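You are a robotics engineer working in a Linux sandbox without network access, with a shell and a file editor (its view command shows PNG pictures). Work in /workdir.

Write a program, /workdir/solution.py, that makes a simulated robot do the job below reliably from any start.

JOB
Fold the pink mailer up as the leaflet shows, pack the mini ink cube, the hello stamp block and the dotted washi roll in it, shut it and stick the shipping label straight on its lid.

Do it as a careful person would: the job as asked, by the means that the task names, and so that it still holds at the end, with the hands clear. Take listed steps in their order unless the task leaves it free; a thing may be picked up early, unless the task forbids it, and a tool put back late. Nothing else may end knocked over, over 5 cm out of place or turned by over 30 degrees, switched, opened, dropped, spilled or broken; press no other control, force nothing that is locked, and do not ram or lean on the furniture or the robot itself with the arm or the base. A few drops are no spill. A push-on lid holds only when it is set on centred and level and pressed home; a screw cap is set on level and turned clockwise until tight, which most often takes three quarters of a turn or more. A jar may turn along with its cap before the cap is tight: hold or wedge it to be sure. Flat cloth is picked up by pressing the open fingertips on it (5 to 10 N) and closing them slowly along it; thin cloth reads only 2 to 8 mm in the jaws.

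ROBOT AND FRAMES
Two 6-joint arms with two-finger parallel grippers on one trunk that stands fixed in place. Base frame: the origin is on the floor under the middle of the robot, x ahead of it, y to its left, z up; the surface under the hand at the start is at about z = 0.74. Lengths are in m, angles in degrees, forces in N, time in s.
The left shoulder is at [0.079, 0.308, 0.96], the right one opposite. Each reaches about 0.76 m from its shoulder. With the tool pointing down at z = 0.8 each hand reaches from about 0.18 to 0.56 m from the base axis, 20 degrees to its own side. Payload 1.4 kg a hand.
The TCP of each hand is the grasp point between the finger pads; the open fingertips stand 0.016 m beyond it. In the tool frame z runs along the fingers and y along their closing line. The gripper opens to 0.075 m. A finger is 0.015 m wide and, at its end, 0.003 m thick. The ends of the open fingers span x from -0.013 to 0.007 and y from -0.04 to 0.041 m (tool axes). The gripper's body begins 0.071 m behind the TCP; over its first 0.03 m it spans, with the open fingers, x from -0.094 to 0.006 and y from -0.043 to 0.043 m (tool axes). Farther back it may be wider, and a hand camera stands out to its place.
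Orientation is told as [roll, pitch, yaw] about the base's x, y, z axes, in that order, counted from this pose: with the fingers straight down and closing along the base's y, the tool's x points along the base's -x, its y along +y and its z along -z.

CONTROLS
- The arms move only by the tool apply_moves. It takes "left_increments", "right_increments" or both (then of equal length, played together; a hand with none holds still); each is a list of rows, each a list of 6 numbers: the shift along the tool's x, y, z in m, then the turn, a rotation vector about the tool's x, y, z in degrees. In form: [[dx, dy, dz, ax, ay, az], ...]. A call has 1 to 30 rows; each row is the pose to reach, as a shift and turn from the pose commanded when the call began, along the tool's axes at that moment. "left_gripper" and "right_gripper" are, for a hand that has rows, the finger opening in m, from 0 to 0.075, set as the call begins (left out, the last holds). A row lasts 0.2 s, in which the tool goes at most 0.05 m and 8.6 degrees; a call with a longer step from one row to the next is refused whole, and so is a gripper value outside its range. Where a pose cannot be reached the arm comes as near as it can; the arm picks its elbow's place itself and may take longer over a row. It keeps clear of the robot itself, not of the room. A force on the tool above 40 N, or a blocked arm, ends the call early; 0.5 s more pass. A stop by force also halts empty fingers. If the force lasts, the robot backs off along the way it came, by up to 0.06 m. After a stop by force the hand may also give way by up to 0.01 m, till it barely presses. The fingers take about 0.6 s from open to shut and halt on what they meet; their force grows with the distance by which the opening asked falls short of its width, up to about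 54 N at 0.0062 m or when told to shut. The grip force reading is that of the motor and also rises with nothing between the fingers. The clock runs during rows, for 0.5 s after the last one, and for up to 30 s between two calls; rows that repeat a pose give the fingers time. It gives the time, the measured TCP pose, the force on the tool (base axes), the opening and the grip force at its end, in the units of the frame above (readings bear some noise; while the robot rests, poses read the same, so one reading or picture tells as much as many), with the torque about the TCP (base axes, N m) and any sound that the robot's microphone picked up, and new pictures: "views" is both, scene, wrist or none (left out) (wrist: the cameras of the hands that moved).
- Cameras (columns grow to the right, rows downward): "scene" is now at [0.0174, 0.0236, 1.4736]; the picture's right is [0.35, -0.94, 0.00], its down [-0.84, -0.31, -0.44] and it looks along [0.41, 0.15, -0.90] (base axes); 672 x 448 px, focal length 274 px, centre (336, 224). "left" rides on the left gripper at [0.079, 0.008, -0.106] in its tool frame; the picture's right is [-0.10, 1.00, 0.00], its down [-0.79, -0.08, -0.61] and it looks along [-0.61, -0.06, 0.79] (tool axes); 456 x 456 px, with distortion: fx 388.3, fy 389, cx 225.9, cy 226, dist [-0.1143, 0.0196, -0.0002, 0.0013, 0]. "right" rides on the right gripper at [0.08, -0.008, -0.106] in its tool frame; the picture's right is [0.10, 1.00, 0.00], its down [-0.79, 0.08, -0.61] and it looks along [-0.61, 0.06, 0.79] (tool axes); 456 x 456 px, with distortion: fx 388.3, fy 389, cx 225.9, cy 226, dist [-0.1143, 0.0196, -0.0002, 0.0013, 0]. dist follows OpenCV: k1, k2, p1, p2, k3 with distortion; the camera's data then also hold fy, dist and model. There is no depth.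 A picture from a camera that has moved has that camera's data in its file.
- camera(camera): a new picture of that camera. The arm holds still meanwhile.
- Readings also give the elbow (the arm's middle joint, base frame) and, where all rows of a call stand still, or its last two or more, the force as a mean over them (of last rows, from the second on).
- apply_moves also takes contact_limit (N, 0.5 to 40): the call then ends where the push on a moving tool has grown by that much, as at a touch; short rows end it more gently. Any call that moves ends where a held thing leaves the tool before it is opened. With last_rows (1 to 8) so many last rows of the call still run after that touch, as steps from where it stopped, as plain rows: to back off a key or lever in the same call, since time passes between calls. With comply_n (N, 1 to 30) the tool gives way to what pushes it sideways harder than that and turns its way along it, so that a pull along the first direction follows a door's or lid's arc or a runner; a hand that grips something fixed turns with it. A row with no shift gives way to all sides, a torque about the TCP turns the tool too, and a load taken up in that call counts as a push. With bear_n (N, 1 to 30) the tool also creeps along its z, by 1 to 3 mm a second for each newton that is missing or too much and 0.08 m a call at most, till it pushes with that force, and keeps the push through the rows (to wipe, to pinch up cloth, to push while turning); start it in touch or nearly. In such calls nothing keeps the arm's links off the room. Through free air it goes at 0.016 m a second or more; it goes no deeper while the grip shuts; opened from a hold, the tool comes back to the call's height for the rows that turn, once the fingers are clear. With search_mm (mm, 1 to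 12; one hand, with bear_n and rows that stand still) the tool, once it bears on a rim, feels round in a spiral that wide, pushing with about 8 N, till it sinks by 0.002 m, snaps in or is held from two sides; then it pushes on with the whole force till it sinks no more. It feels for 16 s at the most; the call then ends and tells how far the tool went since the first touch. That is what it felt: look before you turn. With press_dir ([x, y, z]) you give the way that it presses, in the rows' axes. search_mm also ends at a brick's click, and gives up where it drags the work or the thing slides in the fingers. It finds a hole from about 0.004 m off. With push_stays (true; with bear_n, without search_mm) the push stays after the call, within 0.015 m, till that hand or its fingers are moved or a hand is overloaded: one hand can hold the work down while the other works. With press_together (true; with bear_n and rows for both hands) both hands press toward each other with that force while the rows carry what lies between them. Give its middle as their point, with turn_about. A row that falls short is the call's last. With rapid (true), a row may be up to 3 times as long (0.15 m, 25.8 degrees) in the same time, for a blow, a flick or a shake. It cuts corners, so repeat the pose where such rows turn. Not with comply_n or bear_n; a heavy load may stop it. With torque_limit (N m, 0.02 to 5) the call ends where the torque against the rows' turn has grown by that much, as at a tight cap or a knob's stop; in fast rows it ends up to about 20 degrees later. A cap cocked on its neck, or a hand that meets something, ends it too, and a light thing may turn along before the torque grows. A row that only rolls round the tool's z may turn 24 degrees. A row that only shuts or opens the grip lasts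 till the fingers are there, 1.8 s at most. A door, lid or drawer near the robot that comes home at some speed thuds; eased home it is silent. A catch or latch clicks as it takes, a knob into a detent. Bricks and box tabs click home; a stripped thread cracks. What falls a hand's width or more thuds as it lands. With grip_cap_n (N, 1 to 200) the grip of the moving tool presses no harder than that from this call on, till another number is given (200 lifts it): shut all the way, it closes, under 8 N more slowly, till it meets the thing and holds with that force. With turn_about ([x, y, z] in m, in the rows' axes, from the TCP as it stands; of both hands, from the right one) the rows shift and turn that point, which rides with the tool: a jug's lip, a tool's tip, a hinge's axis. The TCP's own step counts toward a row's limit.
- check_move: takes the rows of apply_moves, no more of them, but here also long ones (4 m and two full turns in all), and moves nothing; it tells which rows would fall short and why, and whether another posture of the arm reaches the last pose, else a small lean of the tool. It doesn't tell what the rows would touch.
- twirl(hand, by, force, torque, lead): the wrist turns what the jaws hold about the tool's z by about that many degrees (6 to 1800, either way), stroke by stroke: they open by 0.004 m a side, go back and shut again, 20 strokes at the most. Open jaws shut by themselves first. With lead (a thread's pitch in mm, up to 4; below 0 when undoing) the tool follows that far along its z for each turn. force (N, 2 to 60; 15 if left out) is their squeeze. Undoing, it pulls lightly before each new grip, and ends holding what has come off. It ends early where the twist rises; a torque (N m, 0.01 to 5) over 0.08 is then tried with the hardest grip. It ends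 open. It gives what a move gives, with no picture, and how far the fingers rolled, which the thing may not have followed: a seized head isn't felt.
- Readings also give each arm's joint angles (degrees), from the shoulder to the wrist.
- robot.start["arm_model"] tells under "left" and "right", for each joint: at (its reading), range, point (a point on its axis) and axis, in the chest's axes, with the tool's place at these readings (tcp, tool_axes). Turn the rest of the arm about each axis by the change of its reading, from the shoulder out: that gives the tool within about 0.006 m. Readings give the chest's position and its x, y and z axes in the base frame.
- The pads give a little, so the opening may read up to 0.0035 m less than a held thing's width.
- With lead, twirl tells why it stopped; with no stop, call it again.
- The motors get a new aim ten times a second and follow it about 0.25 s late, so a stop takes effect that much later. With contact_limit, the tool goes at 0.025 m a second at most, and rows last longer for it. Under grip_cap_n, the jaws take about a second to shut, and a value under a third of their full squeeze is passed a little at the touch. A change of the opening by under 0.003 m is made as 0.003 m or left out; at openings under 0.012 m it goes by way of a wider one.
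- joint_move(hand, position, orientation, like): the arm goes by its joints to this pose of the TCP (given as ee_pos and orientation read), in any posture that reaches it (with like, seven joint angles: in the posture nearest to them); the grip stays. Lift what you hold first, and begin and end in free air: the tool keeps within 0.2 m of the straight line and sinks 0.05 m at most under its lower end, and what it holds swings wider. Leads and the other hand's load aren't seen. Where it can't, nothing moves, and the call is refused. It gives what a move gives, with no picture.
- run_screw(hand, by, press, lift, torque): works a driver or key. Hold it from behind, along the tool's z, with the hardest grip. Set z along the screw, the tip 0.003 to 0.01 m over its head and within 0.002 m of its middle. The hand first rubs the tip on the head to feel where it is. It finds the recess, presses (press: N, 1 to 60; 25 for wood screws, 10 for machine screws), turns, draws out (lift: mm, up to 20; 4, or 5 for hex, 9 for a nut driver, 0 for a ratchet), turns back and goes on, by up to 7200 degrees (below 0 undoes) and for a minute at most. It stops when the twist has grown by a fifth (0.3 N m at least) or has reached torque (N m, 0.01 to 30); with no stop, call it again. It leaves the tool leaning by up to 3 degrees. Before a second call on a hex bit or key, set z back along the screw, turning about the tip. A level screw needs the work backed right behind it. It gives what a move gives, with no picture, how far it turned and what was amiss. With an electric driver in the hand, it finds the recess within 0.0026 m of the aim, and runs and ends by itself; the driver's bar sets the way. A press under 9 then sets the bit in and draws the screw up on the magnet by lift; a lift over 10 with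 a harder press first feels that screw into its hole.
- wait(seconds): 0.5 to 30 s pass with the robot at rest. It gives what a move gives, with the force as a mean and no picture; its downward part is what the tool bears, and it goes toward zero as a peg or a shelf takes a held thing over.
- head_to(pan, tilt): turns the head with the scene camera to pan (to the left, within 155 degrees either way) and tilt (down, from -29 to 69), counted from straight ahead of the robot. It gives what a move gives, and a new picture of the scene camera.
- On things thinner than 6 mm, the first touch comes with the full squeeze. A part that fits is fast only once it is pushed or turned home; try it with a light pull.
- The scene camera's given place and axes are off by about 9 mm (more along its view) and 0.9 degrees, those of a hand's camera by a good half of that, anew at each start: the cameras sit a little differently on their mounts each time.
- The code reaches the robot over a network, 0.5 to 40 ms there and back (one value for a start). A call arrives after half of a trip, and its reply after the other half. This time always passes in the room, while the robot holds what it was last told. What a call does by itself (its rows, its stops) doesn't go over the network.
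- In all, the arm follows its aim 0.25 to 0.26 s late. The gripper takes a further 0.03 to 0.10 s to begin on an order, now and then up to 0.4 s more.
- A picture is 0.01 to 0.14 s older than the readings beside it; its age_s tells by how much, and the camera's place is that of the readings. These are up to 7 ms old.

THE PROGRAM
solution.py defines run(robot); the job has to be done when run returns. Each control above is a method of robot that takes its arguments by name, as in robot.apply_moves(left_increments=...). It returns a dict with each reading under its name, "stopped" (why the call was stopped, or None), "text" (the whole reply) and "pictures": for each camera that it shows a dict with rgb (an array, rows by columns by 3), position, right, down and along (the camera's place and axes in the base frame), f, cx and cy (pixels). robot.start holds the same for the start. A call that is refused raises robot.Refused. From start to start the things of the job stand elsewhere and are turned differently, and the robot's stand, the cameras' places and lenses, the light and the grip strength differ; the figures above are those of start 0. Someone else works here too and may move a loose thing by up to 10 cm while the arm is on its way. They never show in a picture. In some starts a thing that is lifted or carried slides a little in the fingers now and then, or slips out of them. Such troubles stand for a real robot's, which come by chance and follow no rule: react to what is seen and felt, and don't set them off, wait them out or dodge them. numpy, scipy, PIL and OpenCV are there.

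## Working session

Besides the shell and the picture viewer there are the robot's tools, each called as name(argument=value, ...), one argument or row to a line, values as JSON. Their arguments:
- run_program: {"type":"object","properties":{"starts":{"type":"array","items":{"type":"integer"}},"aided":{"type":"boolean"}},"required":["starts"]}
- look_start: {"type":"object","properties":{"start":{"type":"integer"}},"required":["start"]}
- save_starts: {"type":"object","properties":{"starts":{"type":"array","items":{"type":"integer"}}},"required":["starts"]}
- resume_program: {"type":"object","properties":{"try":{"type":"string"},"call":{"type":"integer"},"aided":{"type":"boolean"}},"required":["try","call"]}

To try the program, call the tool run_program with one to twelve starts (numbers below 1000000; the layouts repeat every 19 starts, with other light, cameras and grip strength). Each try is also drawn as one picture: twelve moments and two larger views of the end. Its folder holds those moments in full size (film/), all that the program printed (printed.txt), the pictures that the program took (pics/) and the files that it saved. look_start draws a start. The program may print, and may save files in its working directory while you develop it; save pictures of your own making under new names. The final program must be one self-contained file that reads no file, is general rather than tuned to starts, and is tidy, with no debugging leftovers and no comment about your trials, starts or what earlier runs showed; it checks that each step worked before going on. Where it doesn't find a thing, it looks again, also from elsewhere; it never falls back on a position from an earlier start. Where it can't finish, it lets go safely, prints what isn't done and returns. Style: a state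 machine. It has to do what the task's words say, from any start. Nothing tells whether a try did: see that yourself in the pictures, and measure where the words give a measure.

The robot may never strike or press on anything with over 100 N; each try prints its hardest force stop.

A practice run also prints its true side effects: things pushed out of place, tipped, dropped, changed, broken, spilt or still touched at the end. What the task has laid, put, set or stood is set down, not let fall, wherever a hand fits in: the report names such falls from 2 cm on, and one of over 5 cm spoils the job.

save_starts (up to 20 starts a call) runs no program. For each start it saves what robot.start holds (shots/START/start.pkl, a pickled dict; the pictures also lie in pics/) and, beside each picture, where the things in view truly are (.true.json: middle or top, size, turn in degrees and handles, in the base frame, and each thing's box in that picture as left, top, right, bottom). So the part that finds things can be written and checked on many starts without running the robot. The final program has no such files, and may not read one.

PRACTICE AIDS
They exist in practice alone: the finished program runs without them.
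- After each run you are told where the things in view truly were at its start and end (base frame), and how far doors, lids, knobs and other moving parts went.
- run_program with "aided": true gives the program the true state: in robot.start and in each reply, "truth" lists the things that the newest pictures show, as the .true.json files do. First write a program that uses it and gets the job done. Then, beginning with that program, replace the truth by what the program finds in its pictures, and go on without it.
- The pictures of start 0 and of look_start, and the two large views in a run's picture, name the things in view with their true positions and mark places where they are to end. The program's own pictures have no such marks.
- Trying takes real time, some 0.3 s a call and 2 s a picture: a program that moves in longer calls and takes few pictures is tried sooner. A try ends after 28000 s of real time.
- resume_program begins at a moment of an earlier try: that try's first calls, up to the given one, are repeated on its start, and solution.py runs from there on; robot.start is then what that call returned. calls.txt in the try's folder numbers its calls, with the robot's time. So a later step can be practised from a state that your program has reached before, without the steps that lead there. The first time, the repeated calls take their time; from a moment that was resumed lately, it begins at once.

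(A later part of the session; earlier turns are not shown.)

```bash
cd /workdir && ls -la . src dev && wc -l src/*.py && cat src/10_geometry.py src/20_mailer.py
```

```text
.:
total 148
drwxr-xr-x  9 agent agent   4096 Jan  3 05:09 .
drwxr-xr-x 22 root  root    4096 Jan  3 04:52 ..
drwxr-xr-x  2 agent agent   4096 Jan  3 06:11 dev
drwxr-xr-x  2 agent agent   4096 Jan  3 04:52 pics
drwxr-xr-x 28 agent agent   4096 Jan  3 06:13 runs
drwxr-xr-x 21 agent agent   4096 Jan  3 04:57 shots
-rw-r--r--  1 agent agent 111440 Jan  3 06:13 solution.py
drwxr-xr-x  2 agent agent   4096 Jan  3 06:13 src
drwxr-xr-x  3 agent agent   4096 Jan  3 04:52 start0
drwxr-xr-x  2 agent agent   4096 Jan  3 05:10 tmp

dev:
total 116
drwxr-xr-x 2 agent agent  4096 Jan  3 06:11 .
drwxr-xr-x 9 agent agent  4096 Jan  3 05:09 ..
-rwxr-xr-x 1 agent agent   634 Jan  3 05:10 build.py
-rw-r--r-- 1 agent agent  1124 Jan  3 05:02 cam0.py
-rw-r--r-- 1 agent agent  1666 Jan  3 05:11 e1.py
-rw-r--r-- 1 agent agent  2104 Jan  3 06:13 e2.py
-rw-r--r-- 1 agent agent  2337 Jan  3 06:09 e_ear.py
-rw-r--r-- 1 agent agent  2839 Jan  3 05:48 e_front.py
-rw-r--r-- 1 agent agent  1280 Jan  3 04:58 geo.py
-rw-r--r-- 1 agent agent  5936 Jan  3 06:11 harness.py
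-rw-r--r-- 1 agent agent  1526 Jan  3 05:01 kin.py
-rwxr-xr-x 1 agent agent    51 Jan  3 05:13 last
-rw-r--r-- 1 agent agent 45301 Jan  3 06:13 lib.py
-rw-r--r-- 1 agent agent  1732 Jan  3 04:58 lib0.py
-rwxr-xr-x 1 agent agent   860 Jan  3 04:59 mont.py
-rw-r--r-- 1 agent agent  2957 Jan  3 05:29 plan.py
-rw-r--r-- 1 agent agent   849 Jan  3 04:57 tab.py

src:
total 60
drwxr-xr-x 2 agent agent  4096 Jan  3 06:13 .
drwxr-xr-x 9 agent agent  4096 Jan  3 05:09 ..
-rw-r--r-- 1 agent agent  7026 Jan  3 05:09 10_geometry.py
-rw-r--r-- 1 agent agent  5131 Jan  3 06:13 20_mailer.py
-rw-r--r-- 1 agent agent  6018 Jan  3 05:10 30_vision.py
-rw-r--r-- 1 agent agent 10224 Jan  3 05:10 40_tracker.py
-rw-r--r-- 1 agent agent  9416 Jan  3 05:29 50_motion.py
-rw-r--r-- 1 agent agent  1550 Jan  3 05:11 60_job.py
  194 src/10_geometry.py
  102 src/20_mailer.py
  126 src/30_vision.py
  200 src/40_tracker.py
  188 src/50_motion.py
   34 src/60_job.py
  844 total
import cv2
import numpy as np
from scipy.ndimage import map_coordinates
from scipy.spatial.transform import Rotation

# Lengths are in mm and angles in degrees. The world frame is the base frame with z = 0 on the mat.
MAT_HEIGHT = 749.0
HANDS = ("left", "right")
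SIDE = {"left": 1, "right": -1}
OTHER = {"left": "right", "right": "left"}
EX, EY, EZ = np.eye(3)
DOWN = np.diag([-1.0, 1.0, -1.0])
TIP_BEYOND_TCP = 16.0
OPEN = 75.0


class Trouble(Exception):
    """A step did not work."""


def vec(*values):
    return np.array(values, float)


def norm(v):
    return np.linalg.norm(v, axis=-1)


def unit(v):
    v = np.asarray(v, float)
    return v / np.maximum(norm(v), 1e-9)[..., None]


def cross(a, b):
    return vec(a[1] * b[2] - a[2] * b[1], a[2] * b[0] - a[0] * b[2], a[0] * b[1] - a[1] * b[0])


def sin(angle):
    return np.sin(np.radians(angle))


def cos(angle):
    return np.cos(np.radians(angle))


def atan2(y, x):
    return np.degrees(np.arctan2(y, x))


def wrap(angle, period=360.0):
    return (angle + period / 2) % period - period / 2


def turn(rotvec):
    """Rotation matrix of a rotation vector."""
    return cv2.Rodrigues(np.radians(np.asarray(rotvec, float)))[0]


def rotvec_of(rotation):
    return Rotation.from_matrix(rotation).as_rotvec(degrees=True)


def frame(origin=(0, 0, 0), rotation=np.eye(3)):
    pose = np.eye(4)
    pose[:3, :3], pose[:3, 3] = rotation, origin
    return pose


def inverse(pose):
    return frame(-pose[:3, :3].T @ pose[:3, 3], pose[:3, :3].T)


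def about(point, rotvec):
    """The motion that turns about an axis through a point."""
    rotation = turn(rotvec)
    return frame(point - rotation @ point, rotation)


def place(pose, points):
    return np.asarray(points, float) @ pose[:3, :3].T + pose[:3, 3]


def shifted(pose, shift):
    return frame(shift) @ pose


def blend(a, b, share):
    rotation = a[:3, :3] @ turn(share * rotvec_of(a[:3, :3].T @ b[:3, :3]))
    return frame(a[:3, 3] + share * (b[:3, 3] - a[:3, 3]), rotation)


def apart(a, b):
    """Distance and angle between two poses."""
    cosine = (np.sum(a[:3, :3] * b[:3, :3]) - 1) / 2
    return norm(a[:3, 3] - b[:3, 3]), np.degrees(np.arccos(np.clip(cosine, -1, 1)))


def to_world(position):
    return 1000 * np.asarray(position, float) - MAT_HEIGHT * EZ


# ---------------------------------------------------------------------------------------------
# Kinematics. A hand's pose has the tool's axes and its origin midway between the fingers' ends.

SHOULDER = {hand: vec(60, 300 * SIDE[hand], 960 - MAT_HEIGHT) for hand in HANDS}
JOINT_RANGE = np.array([[-148, 173], [-88, 118], [2, 175], [-88, 88], [2, 178], [-118, 118]], float)
LINKS = vec(20, 264, np.hypot(245, 60), 74, 0)
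FOREARM_BEND = atan2(60, 245)
WRIST_TO_TIP = vec(44, 0, 166.3 + TIP_BEYOND_TCP)
LINK_MASS = (1.47, 0.98, 0.47, 0.4, 0.8)
JOINT_FLEX = vec(0.04, 0.04, 0.05, 0.4, 0.4, 0.4)  # degrees per N m
JOINT_PLAY = vec(0.16, 0, 0, 0.08, 0.09, 0)


class Chain:
    """An arm at given joint angles: the joints' points and axes and the hand's pose."""

    def __init__(self, hand, q, links=LINKS, mount=np.eye(4)):
        sense = -SIDE[hand]
        out = vec(cos(q[0]), sense * sin(q[0]), 0)
        across = vec(-out[1], out[0], 0)
        pitch = q[1] + q[2] + q[3]
        slopes = vec(90, q[1], q[1] + q[2] - FOREARM_BEND, pitch, pitch + 90)
        ways = np.outer(sin(slopes), out) + np.outer(cos(slopes), EZ)
        steps = ways[:4] * links[:4, None]
        steps[0] += links[4] * across
        points = SHOULDER[hand] + np.cumsum([np.zeros(3), *steps, np.zeros(3)], axis=0)
        z = ways[3] * sin(q[4]) + sense * across * cos(q[4])
        x = ways[4] * cos(q[5]) + sense * cross(z, ways[4]) * sin(q[5])
        rotation = np.array([x, cross(z, x), z]).T
        self.points = place(mount, points)
        self.axes = np.array([sense * EZ, across, across, across, sense * ways[4], sense * z]) @ mount[:3, :3].T
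        self.ways = np.array([*ways[:4], across]) @ mount[:3, :3].T
        self.pose = mount @ frame(points[5] + rotation @ WRIST_TO_TIP, rotation)

    def levers(self, point):
        """Motion of a point of the hand in mm per radian of each joint."""
        return np.cross(self.axes, point - self.points)

    def gravity(self):
        """Torque of the arm's weight on each joint in N m."""
        p, z = self.points, self.pose[:3, 2]
        centres = np.array([(p[1] + p[2]) / 2, (p[2] + p[3]) / 2, 0.2 * p[3] + 0.8 * p[4], p[4] + 5 * z, p[4] + 80 * z])
        torque = np.zeros(6)
        for joint in range(1, 6):
            moment = np.dot(LINK_MASS[joint - 1:], centres[joint - 1:] - p[joint])
            torque[joint] = cross(moment, -0.00981 * EZ) @ self.axes[joint]
        return torque


def solve_arm(hand, pose):
    """Joint angles of the nominal arm for a pose, and how far they stay inside its limits."""
    sense = -SIDE[hand]
    x, z = pose[:3, 0], pose[:3, 2]
    wrist = pose[:3, 3] - pose[:3, :3] @ WRIST_TO_TIP - SHOULDER[hand]
    swing = atan2(wrist[1], wrist[0])
    out = vec(cos(swing), sin(swing), 0)
    sideways = np.degrees(np.arcsin(np.clip(z[1] * out[0] - z[0] * out[1], -1, 1)))
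    pitch = atan2(z @ out, z[2]) % 360
    reach, rise = wrist @ out - LINKS[0] - LINKS[3] * sin(pitch), wrist[2] - LINKS[3] * cos(pitch)
    upper, fore, span = LINKS[1], LINKS[2], np.hypot(reach, rise)
    bend = np.degrees(np.arccos(np.clip((span ** 2 - upper ** 2 - fore ** 2) / (2 * upper * fore), -1, 1)))
    lift = atan2(reach, rise) - atan2(fore * sin(bend), upper + fore * cos(bend))
    unrolled = out * cos(pitch) - EZ * sin(pitch)
    roll = atan2(cross(unrolled, x) @ z, unrolled @ x)
    elbow = bend + FOREARM_BEND
    q = vec(sense * swing, lift, elbow, pitch - lift - elbow, 90 - sense * sideways, sense * roll)
    return q, min((q - JOINT_RANGE[:, 0]).min(), (JOINT_RANGE[:, 1] - q).min(), upper + fore - span)


def read_pose(reply, hand):
    rotation = Rotation.from_euler("xyz", reply[hand + "_orientation"], degrees=True).as_matrix() @ DOWN
    return frame(to_world(reply[hand + "_ee_pos"]) + TIP_BEYOND_TCP * rotation[:, 2], rotation)


def read_joints(reply, hand):
    """Joint angles, refined by the position reading, which has finer steps than they have."""
    q = (np.delete(reply[hand + "_joint angles"], 2) * 3 + solve_arm(hand, read_pose(reply, hand))[0]) / 4
    chain = Chain(hand, q)
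    tcp = place(chain.pose, -TIP_BEYOND_TCP * EZ)
    levers = np.radians(chain.levers(tcp))
    miss = to_world(reply[hand + "_ee_pos"]) - tcp
    return q + levers @ np.linalg.solve(levers.T @ levers + np.eye(3), miss)


def true_chain(hand, q, errors, swing=0.0):
    """The real arm at read joint angles; swing is the way (-1 to 1) the first joint last went."""
    load = Chain(hand, q).gravity()
    play = np.tanh(20 * load)
    play[0] = -swing
    mount = frame(errors[0:3]) @ about(SHOULDER[hand], errors[3:6])
    return Chain(hand, q + errors[6:12] + JOINT_FLEX * load + JOINT_PLAY * play, LINKS + errors[12:17], mount)


# ---------------------------------------------------------------------------------------------
# The mailer. Its frame lies on the mat under the middle of its floor, x towards the lid, y left.

CARD = 2.7
HALF_DEPTH, HALF_WIDTH, WALL = 51.5, 83.2, 53.1
EAR_HINGE, TOP_HINGE, INNER_HINGE, INNER_END = 80.0, 136.3, 143.2, 194.1
LID_HINGE, FLAP_HINGE, FLAP_END, WING_HINGE = 104.6, 204.2, 251.0, 71.9


class Panel:
    """A stiff part of the blank: its outline as it lies flat and the crease that it hangs on."""

    def __init__(self, parent, pivot, axis, outline, holes=()):
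        self.parent = parent
        self.pivot, self.axis = vec(*pivot, CARD / 2), vec(*axis, 0)
        self.outline = np.array(outline, float)
        self.holes = [np.array(hole, float) for hole in holes]

    def covers(self, points):
        a, b = self.outline, np.roll(self.outline, -1, axis=0)
        x, y = points[:, :1], points[:, 1:2]
        meets = a[:, 0] + (y - a[:, 1]) * (b[:, 0] - a[:, 0]) / (b[:, 1] - a[:, 1] + 1e-12)
        return (((a[:, 1] > y) != (b[:, 1] > y)) & (x < meets)).sum(axis=1) % 2 == 1

    def rim(self, step=3.0):
        """Points along the panel's edges, each with the edge's outward normal."""
        rows = []
        for index, loop in enumerate([self.outline] + self.holes):
            outward = np.sign(cv2.contourArea(loop.astype(np.float32), oriented=True)) * (-1 if index else 1)
            for a, b in zip(loop, np.roll(loop, -1, axis=0)):
                length, way = norm(b - a), unit(b - a)
                count = int((length - 2) / step)
                for k in range(count):
                    point = a + way * (1.5 + (k + 0.5) / count * (length - 3))
                    rows.append([*point, outward * way[1], -outward * way[0]])
        return np.array(rows)


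def make_panels():
    def both_halves(half):
        return half + [(x, -y) for x, y in half[::-1] if y]

    d, w = HALF_DEPTH, HALF_WIDTH
    slot = np.array([(-10.5, 75.4), (10.5, 75.4), (10.5, 79.8), (-10.5, 79.8)])
    ear = np.array([(54.6, 80), (54.5, 122.5), (58.5, 127.1), (86.5, 127.1), (101, 102), (102.3, 80)])
    wing = np.array([(107.3, 71.9), (108.9, 80.1), (113.7, 89.2), (123.2, 99), (135.1, 107.6), (149.3, 115.8),
                     (182.4, 115.8), (197.7, 71.9)])
    outer = np.array([(-52.6, w), (-53, TOP_HINGE), (53, TOP_HINGE), (52.6, w)])
    top = np.array([(-48.7, TOP_HINGE), (-48.7, INNER_HINGE), (48.7, INNER_HINGE), (48.7, TOP_HINGE)])
    inner = np.array([(-48.7, INNER_HINGE), (-45.8, INNER_END), (-9.5, INNER_END), (-8, 197.3), (8, 197.3),
                      (9.5, INNER_END), (45.8, INNER_END), (48.7, INNER_HINGE)])
    front = [(-93.3, 0), (-94.5, 5.2), (-98.8, 9.5), (-104.3, 10.8), (-104.3, 80), (-d, 80)]
    flap = [(FLAP_HINGE, 67.4), (229.6, 67.5), (237.6, 65.6), (244.7, 60.8), (249.2, 53.9), (FLAP_END, 45.8)]
    panels = {
        "floor": Panel(None, (0, 0), (0, 0), both_halves([(-d, w), (d, w)]), [slot, slot * (1, -1)]),
        "front": Panel("floor", (-d, 0), (0, 1), both_halves(front)),
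        "back": Panel("floor", (d, 0), (0, -1), both_halves([(d, 80), (LID_HINGE, 80)])),
        "lid": Panel("back", (LID_HINGE, 0), (0, -1), both_halves([(LID_HINGE, 71.9), (FLAP_HINGE, 71.9)])),
        "flap": Panel("lid", (FLAP_HINGE, 0), (0, -1), both_halves(flap)),
    }
    for side, s in SIDE.items():
        panels[side + " outer"] = Panel("floor", (0, s * w), (s, 0), outer * (1, s))
        panels[side + " top"] = Panel(side + " outer", (0, s * TOP_HINGE), (s, 0), top * (1, s))
        panels[side + " inner"] = Panel(side + " top", (0, s * INNER_HINGE), (s, 0), inner * (1, s))
        panels[side + " front ear"] = Panel("front", (0, s * EAR_HINGE), (s, 0), ear * (-1, s))
        panels[side + " back ear"] = Panel("back", (0, s * EAR_HINGE), (s, 0), ear * (1, s))
        panels[side + " wing"] = Panel("lid", (0, s * WING_HINGE), (s, 0), wing * (1, s))
    return panels


PANELS = make_panels()
CREASES = list(PANELS)[1:]
RIMS = {name: panel.rim() for name, panel in PANELS.items()}


def lineage(name):
    """The creases between the floor and a panel."""
    return [] if name == "floor" else lineage(PANELS[name].parent) + [name]


def folded(base, angles):
    """For each panel, the motion from the flat blank's frame to where the panel is."""
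    poses = {"floor": base}
    for name in CREASES:
        panel = PANELS[name]
        poses[name] = poses[panel.parent] @ about(panel.pivot, panel.axis * angles.get(name, 0.0))
    return poses


def first_hit(poses, eye, points, skip=None):
    """Where the sight lines to the points first meet card, as a share of their length."""
    nearest = np.full(len(points), np.inf)
    for name, pose in poses.items():
        if name != skip:
            back = inverse(pose)
            start, ends = place(back, eye), place(back, points)
            share = (CARD / 2 - start[2]) / (ends[:, 2] - start[2] + 1e-9)
            hit = (share > 0) & PANELS[name].covers(start[:2] + share[:, None] * (ends - start)[:, :2])
            nearest[hit] = np.minimum(nearest[hit], share[hit])
    return nearest
```

```bash
cd /workdir && cat src/50_motion.py src/60_job.py dev/harness.py dev/build.py dev/e2.py
```

```text
# ---------------------------------------------------------------------------------------------
# Moving the arms

JOINT_DRAG = vec(0.28, 0.68, 0.54, 0.36, 0.48, 0.38)  # degrees by which friction holds a joint back
JOINT_SPRING = vec(80, 80, 80, 10, 10, 10)  # N m per radian
ROW_TIME = 0.2


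def in_steps(paths, shift, twist):
    """Splits the legs of equally long paths alike, so that no step is longer than given."""
    steps = {hand: [] for hand in paths}
    for leg in range(len(next(iter(paths.values()))) - 1):
        spans = np.array([apart(poses[leg], poses[leg + 1]) for poses in paths.values()])
        count = max(1, int(np.ceil((spans / (shift, twist)).max() - 0.05)))
        for hand, poses in paths.items():
            steps[hand] += [blend(poses[leg], poses[leg + 1], (k + 1) / count) for k in range(count)]
    return steps


class Arm:
    """What one arm has been told."""

    def __init__(self, hand, reply):
        self.goal = read_joints(reply, hand)
        self.command = read_pose(reply, hand)
        self.heading = np.zeros(6)
        self.trim = np.zeros(6)
        self.push = np.zeros(3)
        self.in_step = False


class Body:
    """Moves the fingertips along true paths, allowing for the arms' errors, friction and give."""

    def __init__(self, robot, tracker):
        self.robot, self.tracker, self.reply = robot, tracker, robot.start
        self.arms = {hand: Arm(hand, self.reply) for hand in HANDS}
        self.sounds = []

    # -- readings

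    def note(self, reply):
        self.reply = reply
        self.sounds += [str(value) for key, value in reply.items() if "sound" in key or "heard" in key]

    def chain(self, hand, q):
        return true_chain(hand, q, self.tracker.errors(hand), self.arms[hand].heading[0])

    def pose(self, hand):
        """Where the hand is."""
        return self.chain(hand, read_joints(self.reply, hand)).pose

    def goal(self, hand):
        """Where the hand was last sent."""
        return true_chain(hand, self.arms[hand].goal, self.tracker.errors(hand)).pose

    def gap(self, hand):
        return 1000 * self.reply[hand + "_finger_gap"]

    def view(self, name):
        picture = self.robot.camera(camera=name)["pictures"][name]
        view = View(name, picture, {hand: read_joints(self.reply, hand) for hand in HANDS},
                    {hand: self.arms[hand].heading[0] for hand in HANDS}, {hand: self.gap(hand) for hand in HANDS})
        self.tracker.aim(view)
        return view

    def joints_for(self, hand, pose):
        """The joint readings at which the hand truly has a pose, and their room to the limits."""
        asked, errors = pose, self.tracker.errors(hand)
        for _ in range(3):
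            q, room = solve_arm(hand, asked)
            asked = Chain(hand, q).pose @ inverse(true_chain(hand, q, errors).pose) @ pose
        return solve_arm(hand, asked)

    # -- commands

    def command_for(self, hand, q, push):
        """The pose to ask for, so that the joints come to q and the fingertips exert push."""
        arm = self.arms[hand]
        heading = np.clip(arm.heading + (q - arm.goal) / 0.06, -1, 1)
        arm.trim *= (1 - np.abs(heading - arm.heading) / 2) * np.exp(-np.abs(q - arm.goal) / 3)
        arm.goal, arm.heading, arm.push = q, heading, push
        give = np.degrees(Chain(hand, q).levers(Chain(hand, q).pose[:3, 3]) @ push / 1000 / JOINT_SPRING)
        lead = JOINT_DRAG * heading + arm.trim + give
        lead[0] += JOINT_PLAY[0] * heading[0]
        return Chain(hand, q + lead).pose

    def send(self, commands, grips=None, **options):
        """Plays lists of commanded poses, one a row."""
        to_tcp = frame(-TIP_BEYOND_TCP * EZ)
        commands = in_steps({hand: [self.arms[hand].command] + poses for hand, poses in commands.items()}, 46, 8)
        for first in range(0, len(next(iter(commands.values()))), 30):
            arguments = dict(options)
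            for hand, poses in commands.items():
                back = inverse(self.arms[hand].command @ to_tcp)
                steps = [back @ pose @ to_tcp for pose in poses[first:first + 30]]
                arguments[hand + "_increments"] = [[*(step[:3, 3] / 1000).tolist(), *rotvec_of(step[:3, :3]).tolist()]
                                                   for step in steps]
                if first == 0 and hand in (grips or {}):
                    arguments[hand + "_gripper"] = float(np.clip(grips[hand], 0, OPEN)) / 1000
            try:
                self.note(self.robot.apply_moves(**arguments))
                problem = self.reply["stopped"] or next((key for key in self.reply if "out of reach" in key), None)
            except self.robot.Refused as refusal:
                problem = refusal
            if problem:
                for hand in commands:
                    self.arms[hand] = Arm(hand, self.reply)
                raise Trouble(f"a move was cut short ({problem}: {self.reply.get(problem, '')})")
            for hand, poses in commands.items():
                self.arms[hand].command = poses[:first + 30][-1]

    def play(self, joint_paths, pushes=None, grips=None, **options):
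        """Plays joint paths together; a hand's push changes evenly to its new value."""
        count = max(len(path) for path in joint_paths.values())
        commands = {}
        for hand, path in joint_paths.items():
            path = list(path) + [path[-1]] * (count - len(path))
            push = np.asarray((pushes or {}).get(hand, np.zeros(3)), float)
            if push.ndim == 1:
                old = self.arms[hand].push
                push = [old + (push - old) * min(1.0, (k + 1) / min(count, 2)) for k in range(count)]
            commands[hand] = [self.command_for(hand, q, push[min(k, len(push) - 1)]) for k, q in enumerate(path)]
        self.send(commands, grips, **options)

    def follow(self, paths, speed=60.0, pushes=None, grips=None, **options):
        """Leads the hands straight through their lists of poses, in step with each other."""
        legs = max(len(path) for path in paths.values())
        stops = {hand: [self.goal(hand)] + list(path) + [path[-1]] * (legs - len(path)) for hand, path in paths.items()}
        joint_paths = {hand: [] for hand in paths}
        for hand, poses in in_steps(stops, speed * ROW_TIME, min(6.0, speed / 8)).items():
            for pose in poses:
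                q, room = self.joints_for(hand, pose)
                if room < 1:
                    raise Trouble(f"the {hand} hand cannot reach {pose[:3, 3].round()}")
                joint_paths[hand].append(q)
        self.play(joint_paths, pushes, grips, **options)

    def move(self, hand, *poses, speed=60.0, push=(0, 0, 0), gap=None, **options):
        self.follow({hand: poses}, speed, {hand: push}, None if gap is None else {hand: gap}, **options)

    def grip(self, hand, gap, **options):
        """Sets the fingers' opening and waits for them."""
        self.send({hand: [self.arms[hand].command] * 2}, {hand: gap}, **options)

    def settle(self, *hands, within=0.7, tries=3):
        """Trims the command until the free hands are where they were sent."""
        for _ in range(tries):
            astray = [hand for hand in hands if apart(self.pose(hand), self.goal(hand))[0] > within]
            for hand in astray:
                arm = self.arms[hand]
                miss = arm.goal - read_joints(self.reply, hand)
                miss[0] += JOINT_PLAY[0] * arm.heading[0]
                turned_back = (miss * arm.heading < 0) & (np.abs(miss) > 0.08)
                arm.trim = np.where(turned_back, 0, arm.trim + miss)
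                arm.heading = np.where(turned_back, np.sign(miss), arm.heading)
            if astray:
                self.play({hand: [self.arms[hand].goal] for hand in astray})

    def get_in_step(self, hand):
        """Makes the commanded pose known again by naming it outright. Needs free air."""
        pose = read_pose(self.reply, hand)
        position = (place(pose, -TIP_BEYOND_TCP * EZ) + MAT_HEIGHT * EZ) / 1000
        try:
            self.note(self.robot.joint_move(hand=hand, position=position.tolist(), like=self.reply[hand + "_joint angles"],
                                            orientation=list(self.reply[hand + "_orientation"])))
        except self.robot.Refused:
            return
        self.arms[hand] = Arm(hand, self.reply)
        self.arms[hand].command, self.arms[hand].in_step = pose, True

    def swing(self, targets, grips=None, speed=130.0):
        """Takes free hands to poses by turning their joints evenly."""
        ends, count = {}, 1
        for hand, pose in targets.items():
            if not self.arms[hand].in_step:
                self.get_in_step(hand)
            ends[hand], room = self.joints_for(hand, pose)
            if room < 1:
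                raise Trouble(f"the {hand} hand cannot reach {pose[:3, 3].round()}")
            poses = [Chain(hand, q).pose for q in np.linspace(self.arms[hand].goal, ends[hand], 9)]
            spans = np.array([apart(a, b) for a, b in zip(poses, poses[1:])])
            count = max(count, int(np.ceil(8 * (spans / (speed * ROW_TIME, 6.5)).max())))
        shares = np.r_[np.arange(1, count), count - 0.4, count - 0.1, count] / count
        self.play({hand: self.arms[hand].goal + np.outer(shares, q - self.arms[hand].goal) for hand, q in ends.items()},
                  grips=grips)


def stance(tip, camera_side, lean=0.0, towards=0.0):
    """A hand pose: fingers down, camera to one compass side, the wrist then leant towards another."""
    rotation = turn(lean * vec(-sin(towards), cos(towards), 0)) @ turn((camera_side + 180) * EZ) @ DOWN
    return frame(tip, rotation)


PARKED = {hand: stance((290, 400 * SIDE[hand], 190), 180) for hand in HANDS}


class Job:
    def __init__(self, robot):
        self.robot, self.tracker = robot, Tracker()
        self.body = Body(robot, self.tracker)

    def look(self, *names, **options):
        views = [self.body.view(name) for name in names]
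        self.tracker.update(views, **options)
        return views

    def calibrate(self):
        for hand, s in SIDE.items():
            views = []
            for x, y, z, side, lean, towards in ((-20, 110, 110, 180, 0, 0), (10, 70, 60, 100, 10, 90), (20, 110, 50, 60, 30, 130),
                                                 (-30, 60, 40, 150, 30, 130), (-50, 110, 45, 200, 35, 90), (0, 120, 45, 235, 5, 90),
                                                 (-50, 100, 30, 170, 0, 0)):
                self.body.swing({hand: self.tracker.box @ stance((x, s * y, z), s * side, lean, s * towards)})
                views.append(self.body.view(hand))
                if len(views) == 3:
                    self.tracker.fit_fingertips(views[0], find_fingertips(views))
                    self.tracker.update(views, (40, 25, 12, 7, 4, 3))
            self.tracker.update(views[3:])
            self.body.swing({hand: PARKED[hand]})



# ================= practice harness (not part of the final program) =================
import pickle, base64, zlib, time, traceback, copy, sys
np.set_printoptions(precision=1, suppress=True, linewidth=200)
SHORT={'front wall':'front','back wall':'back','lid':'lid','tuck flap':'flap'}
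for _s in HANDS: SHORT.update({_s+' outer wall':_s+' outer',_s+' wall top':_s+' top',_s+' inner wall':_s+' inner',_s+' front ear':_s+' front ear',_s+' back ear':_s+' back ear',_s+' lid wing':_s+' wing'})
def abbr(n): return n if ' ' not in n else ''.join(w[0] for w in n.split())
LOGF=[]
def log(*a):
    if not LOGF: LOGF.append(open('log.txt','w'))
    print(*a,file=LOGF[0],flush=True)
def plain(o):
    if isinstance(o,dict): return {k:plain(v) for k,v in o.items()}
    if isinstance(o,(list,tuple)): return type(o)(plain(v) for v in o)
    if type(o).__name__ in globals() and hasattr(o,'__dict__'): return {'__cls__':type(o).__name__,**{k:plain(v) for k,v in o.__dict__.items() if k not in('robot','edges','reply','views') and not(k=='tracker' and isinstance(o,Body))}}
    return o
def unplain(o):
    if isinstance(o,dict):
        d={k:unplain(v) for k,v in o.items() if k!='__cls__'}
        if '__cls__' not in o: return d
        x=object.__new__(globals()[o['__cls__']]); x.__dict__.update(d); return x
    if isinstance(o,(list,tuple)): return type(o)(unplain(v) for v in o)
    return o
class Spy:
    def __init__(s,robot,n=0): s._r=robot; s.n=n; s.start=robot.start; s.Refused=robot.Refused; s.truth=robot.start.get('truth'); s.t=0
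    def __getattr__(s,name):
        def call(**kw):
            s.n+=1; o=getattr(s._r,name)(**kw); s.truth=o.get('truth'); s.t=o.get('time',s.t)
            odd={k:v for k,v in o.items() if not any(w in k for w in('left_','right_','joints allow','chest','head pan','text','time','pictures','truth','taken')) and v}
            if odd: log('  call',s.n,name,odd)
            return o
        return call
G={}
def truth_now():
    T={t['name']:t for t in G['spy'].truth or []}
    S={SHORT[n[12:]]:t for n,t in T.items() if n[12:] in SHORT}; A={n:t['now'] for n,t in S.items()}; m=T.get('pink mailer')
    if m and not m['tilt']:
        Bi=inverse(frame(vec(*m['centre'])*1e3,turn((m['yaw']+90)*EZ)))
        for n,t in S.items():
            par=PANELS[n].parent
            if par not in A and par!='floor' and PANELS[par].parent=='floor':
                p=place(Bi,vec(*t['pivot'])*1e3)-PANELS[par].pivot*(1,1,0); A[par]=round(atan2(p[2],p@unit(PANELS[par].pivot*(1,1,0))))
    return T,A
def overlay(tr,view,edges=None):
    im=view.rgb[...,::-1].copy(); k=1
    if view.name=='scene':
        k=3; c=view.project(tr.box[:3,3]+[30,0,20]).astype(int); o=np.clip(c-76,0,[672-152,448-152]); im=cv2.resize(im[o[1]:o[1]+152,o[0]:o[0]+152],None,fx=3,fy=3,interpolation=cv2.INTER_CUBIC)
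    else: o=np.zeros(2)
    f=lambda p:tuple(np.round(((p-o+.5)*k-.5)*8).astype(int).clip(-30000,30000).tolist())
    poses=tr.panels(); eye=view.pose[:3,3]; hid=tr.robot_mask(view)
    for n,P in poses.items():
        pts=place(P,np.c_[RIMS[n][:,:2],np.full(len(RIMS[n]),CARD/2)]); px=view.project(pts); ok=view.inside(px)&(first_hit(poses,eye,pts,n)>.99)&(sample(hid,px,0)==0)
        for p in px[ok]: cv2.circle(im,f(p),5,(255,60,0),-1,cv2.LINE_AA,3)
    if edges is not None:
        for p,m in zip(edges.target,edges.miss): cv2.circle(im,f(p),6,(0,255,255) if abs(m)<1.5 else (0,0,255),-1,cv2.LINE_AA,3)
    return im if view.name=='scene' else im[::-1,::-1].copy()
_update=Tracker.update
def spy_update(self,views,*a,**k):
    pre=copy.deepcopy(plain(self)); r=_update(self,views,*a,**k)
    if 'spy' not in G: return r
    n=G['spy'].n; T,A=truth_now(); sd=np.sqrt(np.diag(self.cover))
    pickle.dump(dict(tr=pre,post=plain(self),views=plain(views),a=a,k=k,truth=G['spy'].truth),open(f'u{n:04d}.pkl','wb'))
    for e in self.edges: cv2.imwrite(f'o{n:04d}{e.view.name[0]}.jpg',overlay(self,e.view,e),[1,88])
    m=T.get('pink mailer')
    log(f'[{n}] look',''.join(v.name[0] for v in views),'box',self.state[BOX_AT+np.array([0,1,5])],tb(m),'agr %.2f/%d'%self.agreement(),
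        ' '.join(f"{abbr(c)}={v:.0f}"+(f"~{s:.0f}" if s>1.5 else '')+(f"({A[c]:.0f})" if c in A else '') for (c,v),s in zip(self.angles.items(),sd[CREASE_AT:]) if abs(v)>.5 or abs(A.get(c,0))>.5))
    return r
Tracker.update=spy_update
def checkpoint(job,name):
    n=G['spy'].n; pickle.dump((n,plain(job)),open(f'c{n:04d}.pkl','wb')); log(f'== checkpoint {n} {name} t={G["spy"].t}')
def restore(robot):
    if RESUME is None: G['spy']=Spy(robot); return Job(G['spy'])
    n,d=pickle.loads(zlib.decompress(base64.b85decode(RESUME))); G['spy']=Spy(robot,n); old=unplain(d)
    if 'left_ee_pos' not in robot.start: G['spy'].start=G['spy'].wait(seconds=.5)
    job=Job(G['spy']); job.tracker.__dict__.update(old.tracker.__dict__); job.body.__dict__.update(old.body.__dict__)
    job.__dict__.update({k:v for k,v in old.__dict__.items() if k not in('tracker','body')})
    return job
def st(job,tag='',hands=HANDS):
    b=job.body; B=inverse(job.tracker.box); T,A=truth_now(); m=T.get('pink mailer')
    log(f'[{G["spy"].n}] {tag}',' '.join(f"{h[0]}{(B@b.pose(h))[:3,3]} e{B[:3,:3]@(b.pose(h)-b.goal(h))[:3,3]} g{b.gap(h):.1f}" for h in hands),tb(m),' '.join(f'{abbr(c)}:{A[c]:.0f}' for c in CREASES if abs(A.get(c,0))>.5))
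def sync(j,*names):
    j.body.view('scene')
    for n,a in truth_now()[1].items(): j.tracker.expect(n,a,1)
    m=truth_now()[0].get('pink mailer')
    if m: j.tracker.put_box(m['centre'][0]*1000,m['centre'][1]*1000,m['yaw']+90,.5,.5)
    return j.look(*names)
def ang(n): return truth_now()[1].get(n,np.nan)
def tb(m): return '' if not m else 'T%.0f,%.0f,%.0f'%(m['centre'][0]*1e3,m['centre'][1]*1e3,wrap(m['yaw']+90))+(' z%.0f t%s'%(m['centre'][2]*1e3-750,m['tilt']) if m['tilt'] or m['centre'][2]>.7505 else '')
def run(robot):
    try: main(robot)
    except Exception as e: log(traceback.format_exc()[-600:])
#!/usr/bin/env python3
"""build.py EXPERIMENT.py [checkpoint.pkl] -> solution.py with harness;  build.py final -> clean solution.py"""
import sys,glob,base64,zlib
src=''.join(open(f).read() for f in sorted(glob.glob('/workdir/src/*.py')))
if sys.argv[1]!='final':
    src+=open('/workdir/dev/harness.py').read()
    open('/workdir/dev/lib.py','w').write(src)
    if sys.argv[1]=='lib': sys.exit()
    src+='\nRESUME=%r\n'%(base64.b85encode(zlib.compress(open(sys.argv[2],'rb').read())) if len(sys.argv)>2 else None)+open(sys.argv[1]).read()
compile(src,'solution.py','exec'); open('/workdir/solution.py','w').write(src.rstrip()+'\n')
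def main(robot):
    j=restore(robot); b=j.body; tr=j.tracker; B=tr.box
    for at in ARM_AT.values(): tr.state[at+2]+=1.1
    def P(p,g=44,l=-2): return B@stance((-22,*p),180,l,90)@frame((0,g/2+1,0))
    U=lambda a:vec(cos(a),sin(a))
    def S(o,t,i,r): return vec(83.2,1.35)+53.1*U(o)+6.9*U(o+t)+r*U(o+t+i)+1.8*U(o+t+i-90)
    def Fm(o,t,i,r,mo,mt):
        p=S(o,t,i,r); a=p-vec(83.2,1.35); c=a-53.1*U(o); return vec(0,*np.linalg.solve([[-a[1],a[0]],[-c[1],c[0]]],[mo,mt]))
    def F(a,n,t=1): return vec(0,*(t*U(a+90)-n*U(a)))
    def seat(N): b.move('left',P((201,4)),P((199,1)),speed=50,gap=44); b.move('left',P((196,.5)),speed=20,push=(0,-.5,-1)); b.move('left',P((195,.5)),push=(0,-N,-1))
    b.view('scene'); W=lambda:[ang('left '+n) for n in('outer','top','inner')]
    def C(a,r=51): return P(vec(144,.3)+r*U(a))
    for k in range(4):
        seat(4); b.move('left',C(15),speed=20,push=(0,-4,0)); t=W(); b.move('left',*[C(15,52)]*5,C(15,58),push=[(0,-f,0) for f in(2,1.3,.8,.4,0,0)]); log('pre',t,W())
        seat(5)
        for A in(range(5,31,5),range(35,46,5),range(50,61,5)):
            b.move('left',*[C(a) for a in A],push=[F(min(a,42),np.interp(a,(30,60),(6,4.5)),.5) for a in A]); st(j,'lift',['left'])
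            if ang('left inner')<4: break
        else: break
        b.move('left',C(A[-1],70),C(10,70))
    assert ang('left inner')>30
    b.move('left',C(70,46),C(80,40),C(90,35),P(S(0,0,105,33)),push=F(95,.5,3)); st(j,'inner',['left']); checkpoint(j,'inner')
    for O in((0,10,20,30,40),(50,60,70,80,86)):
        b.move('left',*[P(S(o,7,88,33)) for o in O],push=[Fm(o,7,88,33,120,75) for o in O]); st(j,'outer',['left'])
    sync(j,'left','right')
    for t,g in((20,44),(35,42),(50,34),(62,26),(74,20),(84,14),(90,9),(90,4)):
        b.move('left',P(S(88,t,92,33),max(g,9)),push=(0,.5,-3 if t<60 else -1),gap=g,speed=60); st(j,f't{t} g{g}',['left'])
        if t==50: sync(j,'left','right')
    b.move('left',b.goal('left'),gap=30); st(j,'open',['left']); b.move('left',shifted(b.goal('left'),60*EZ)); st(j,'off',[]); sync(j,'left','right','scene'); checkpoint(j,'side')
```

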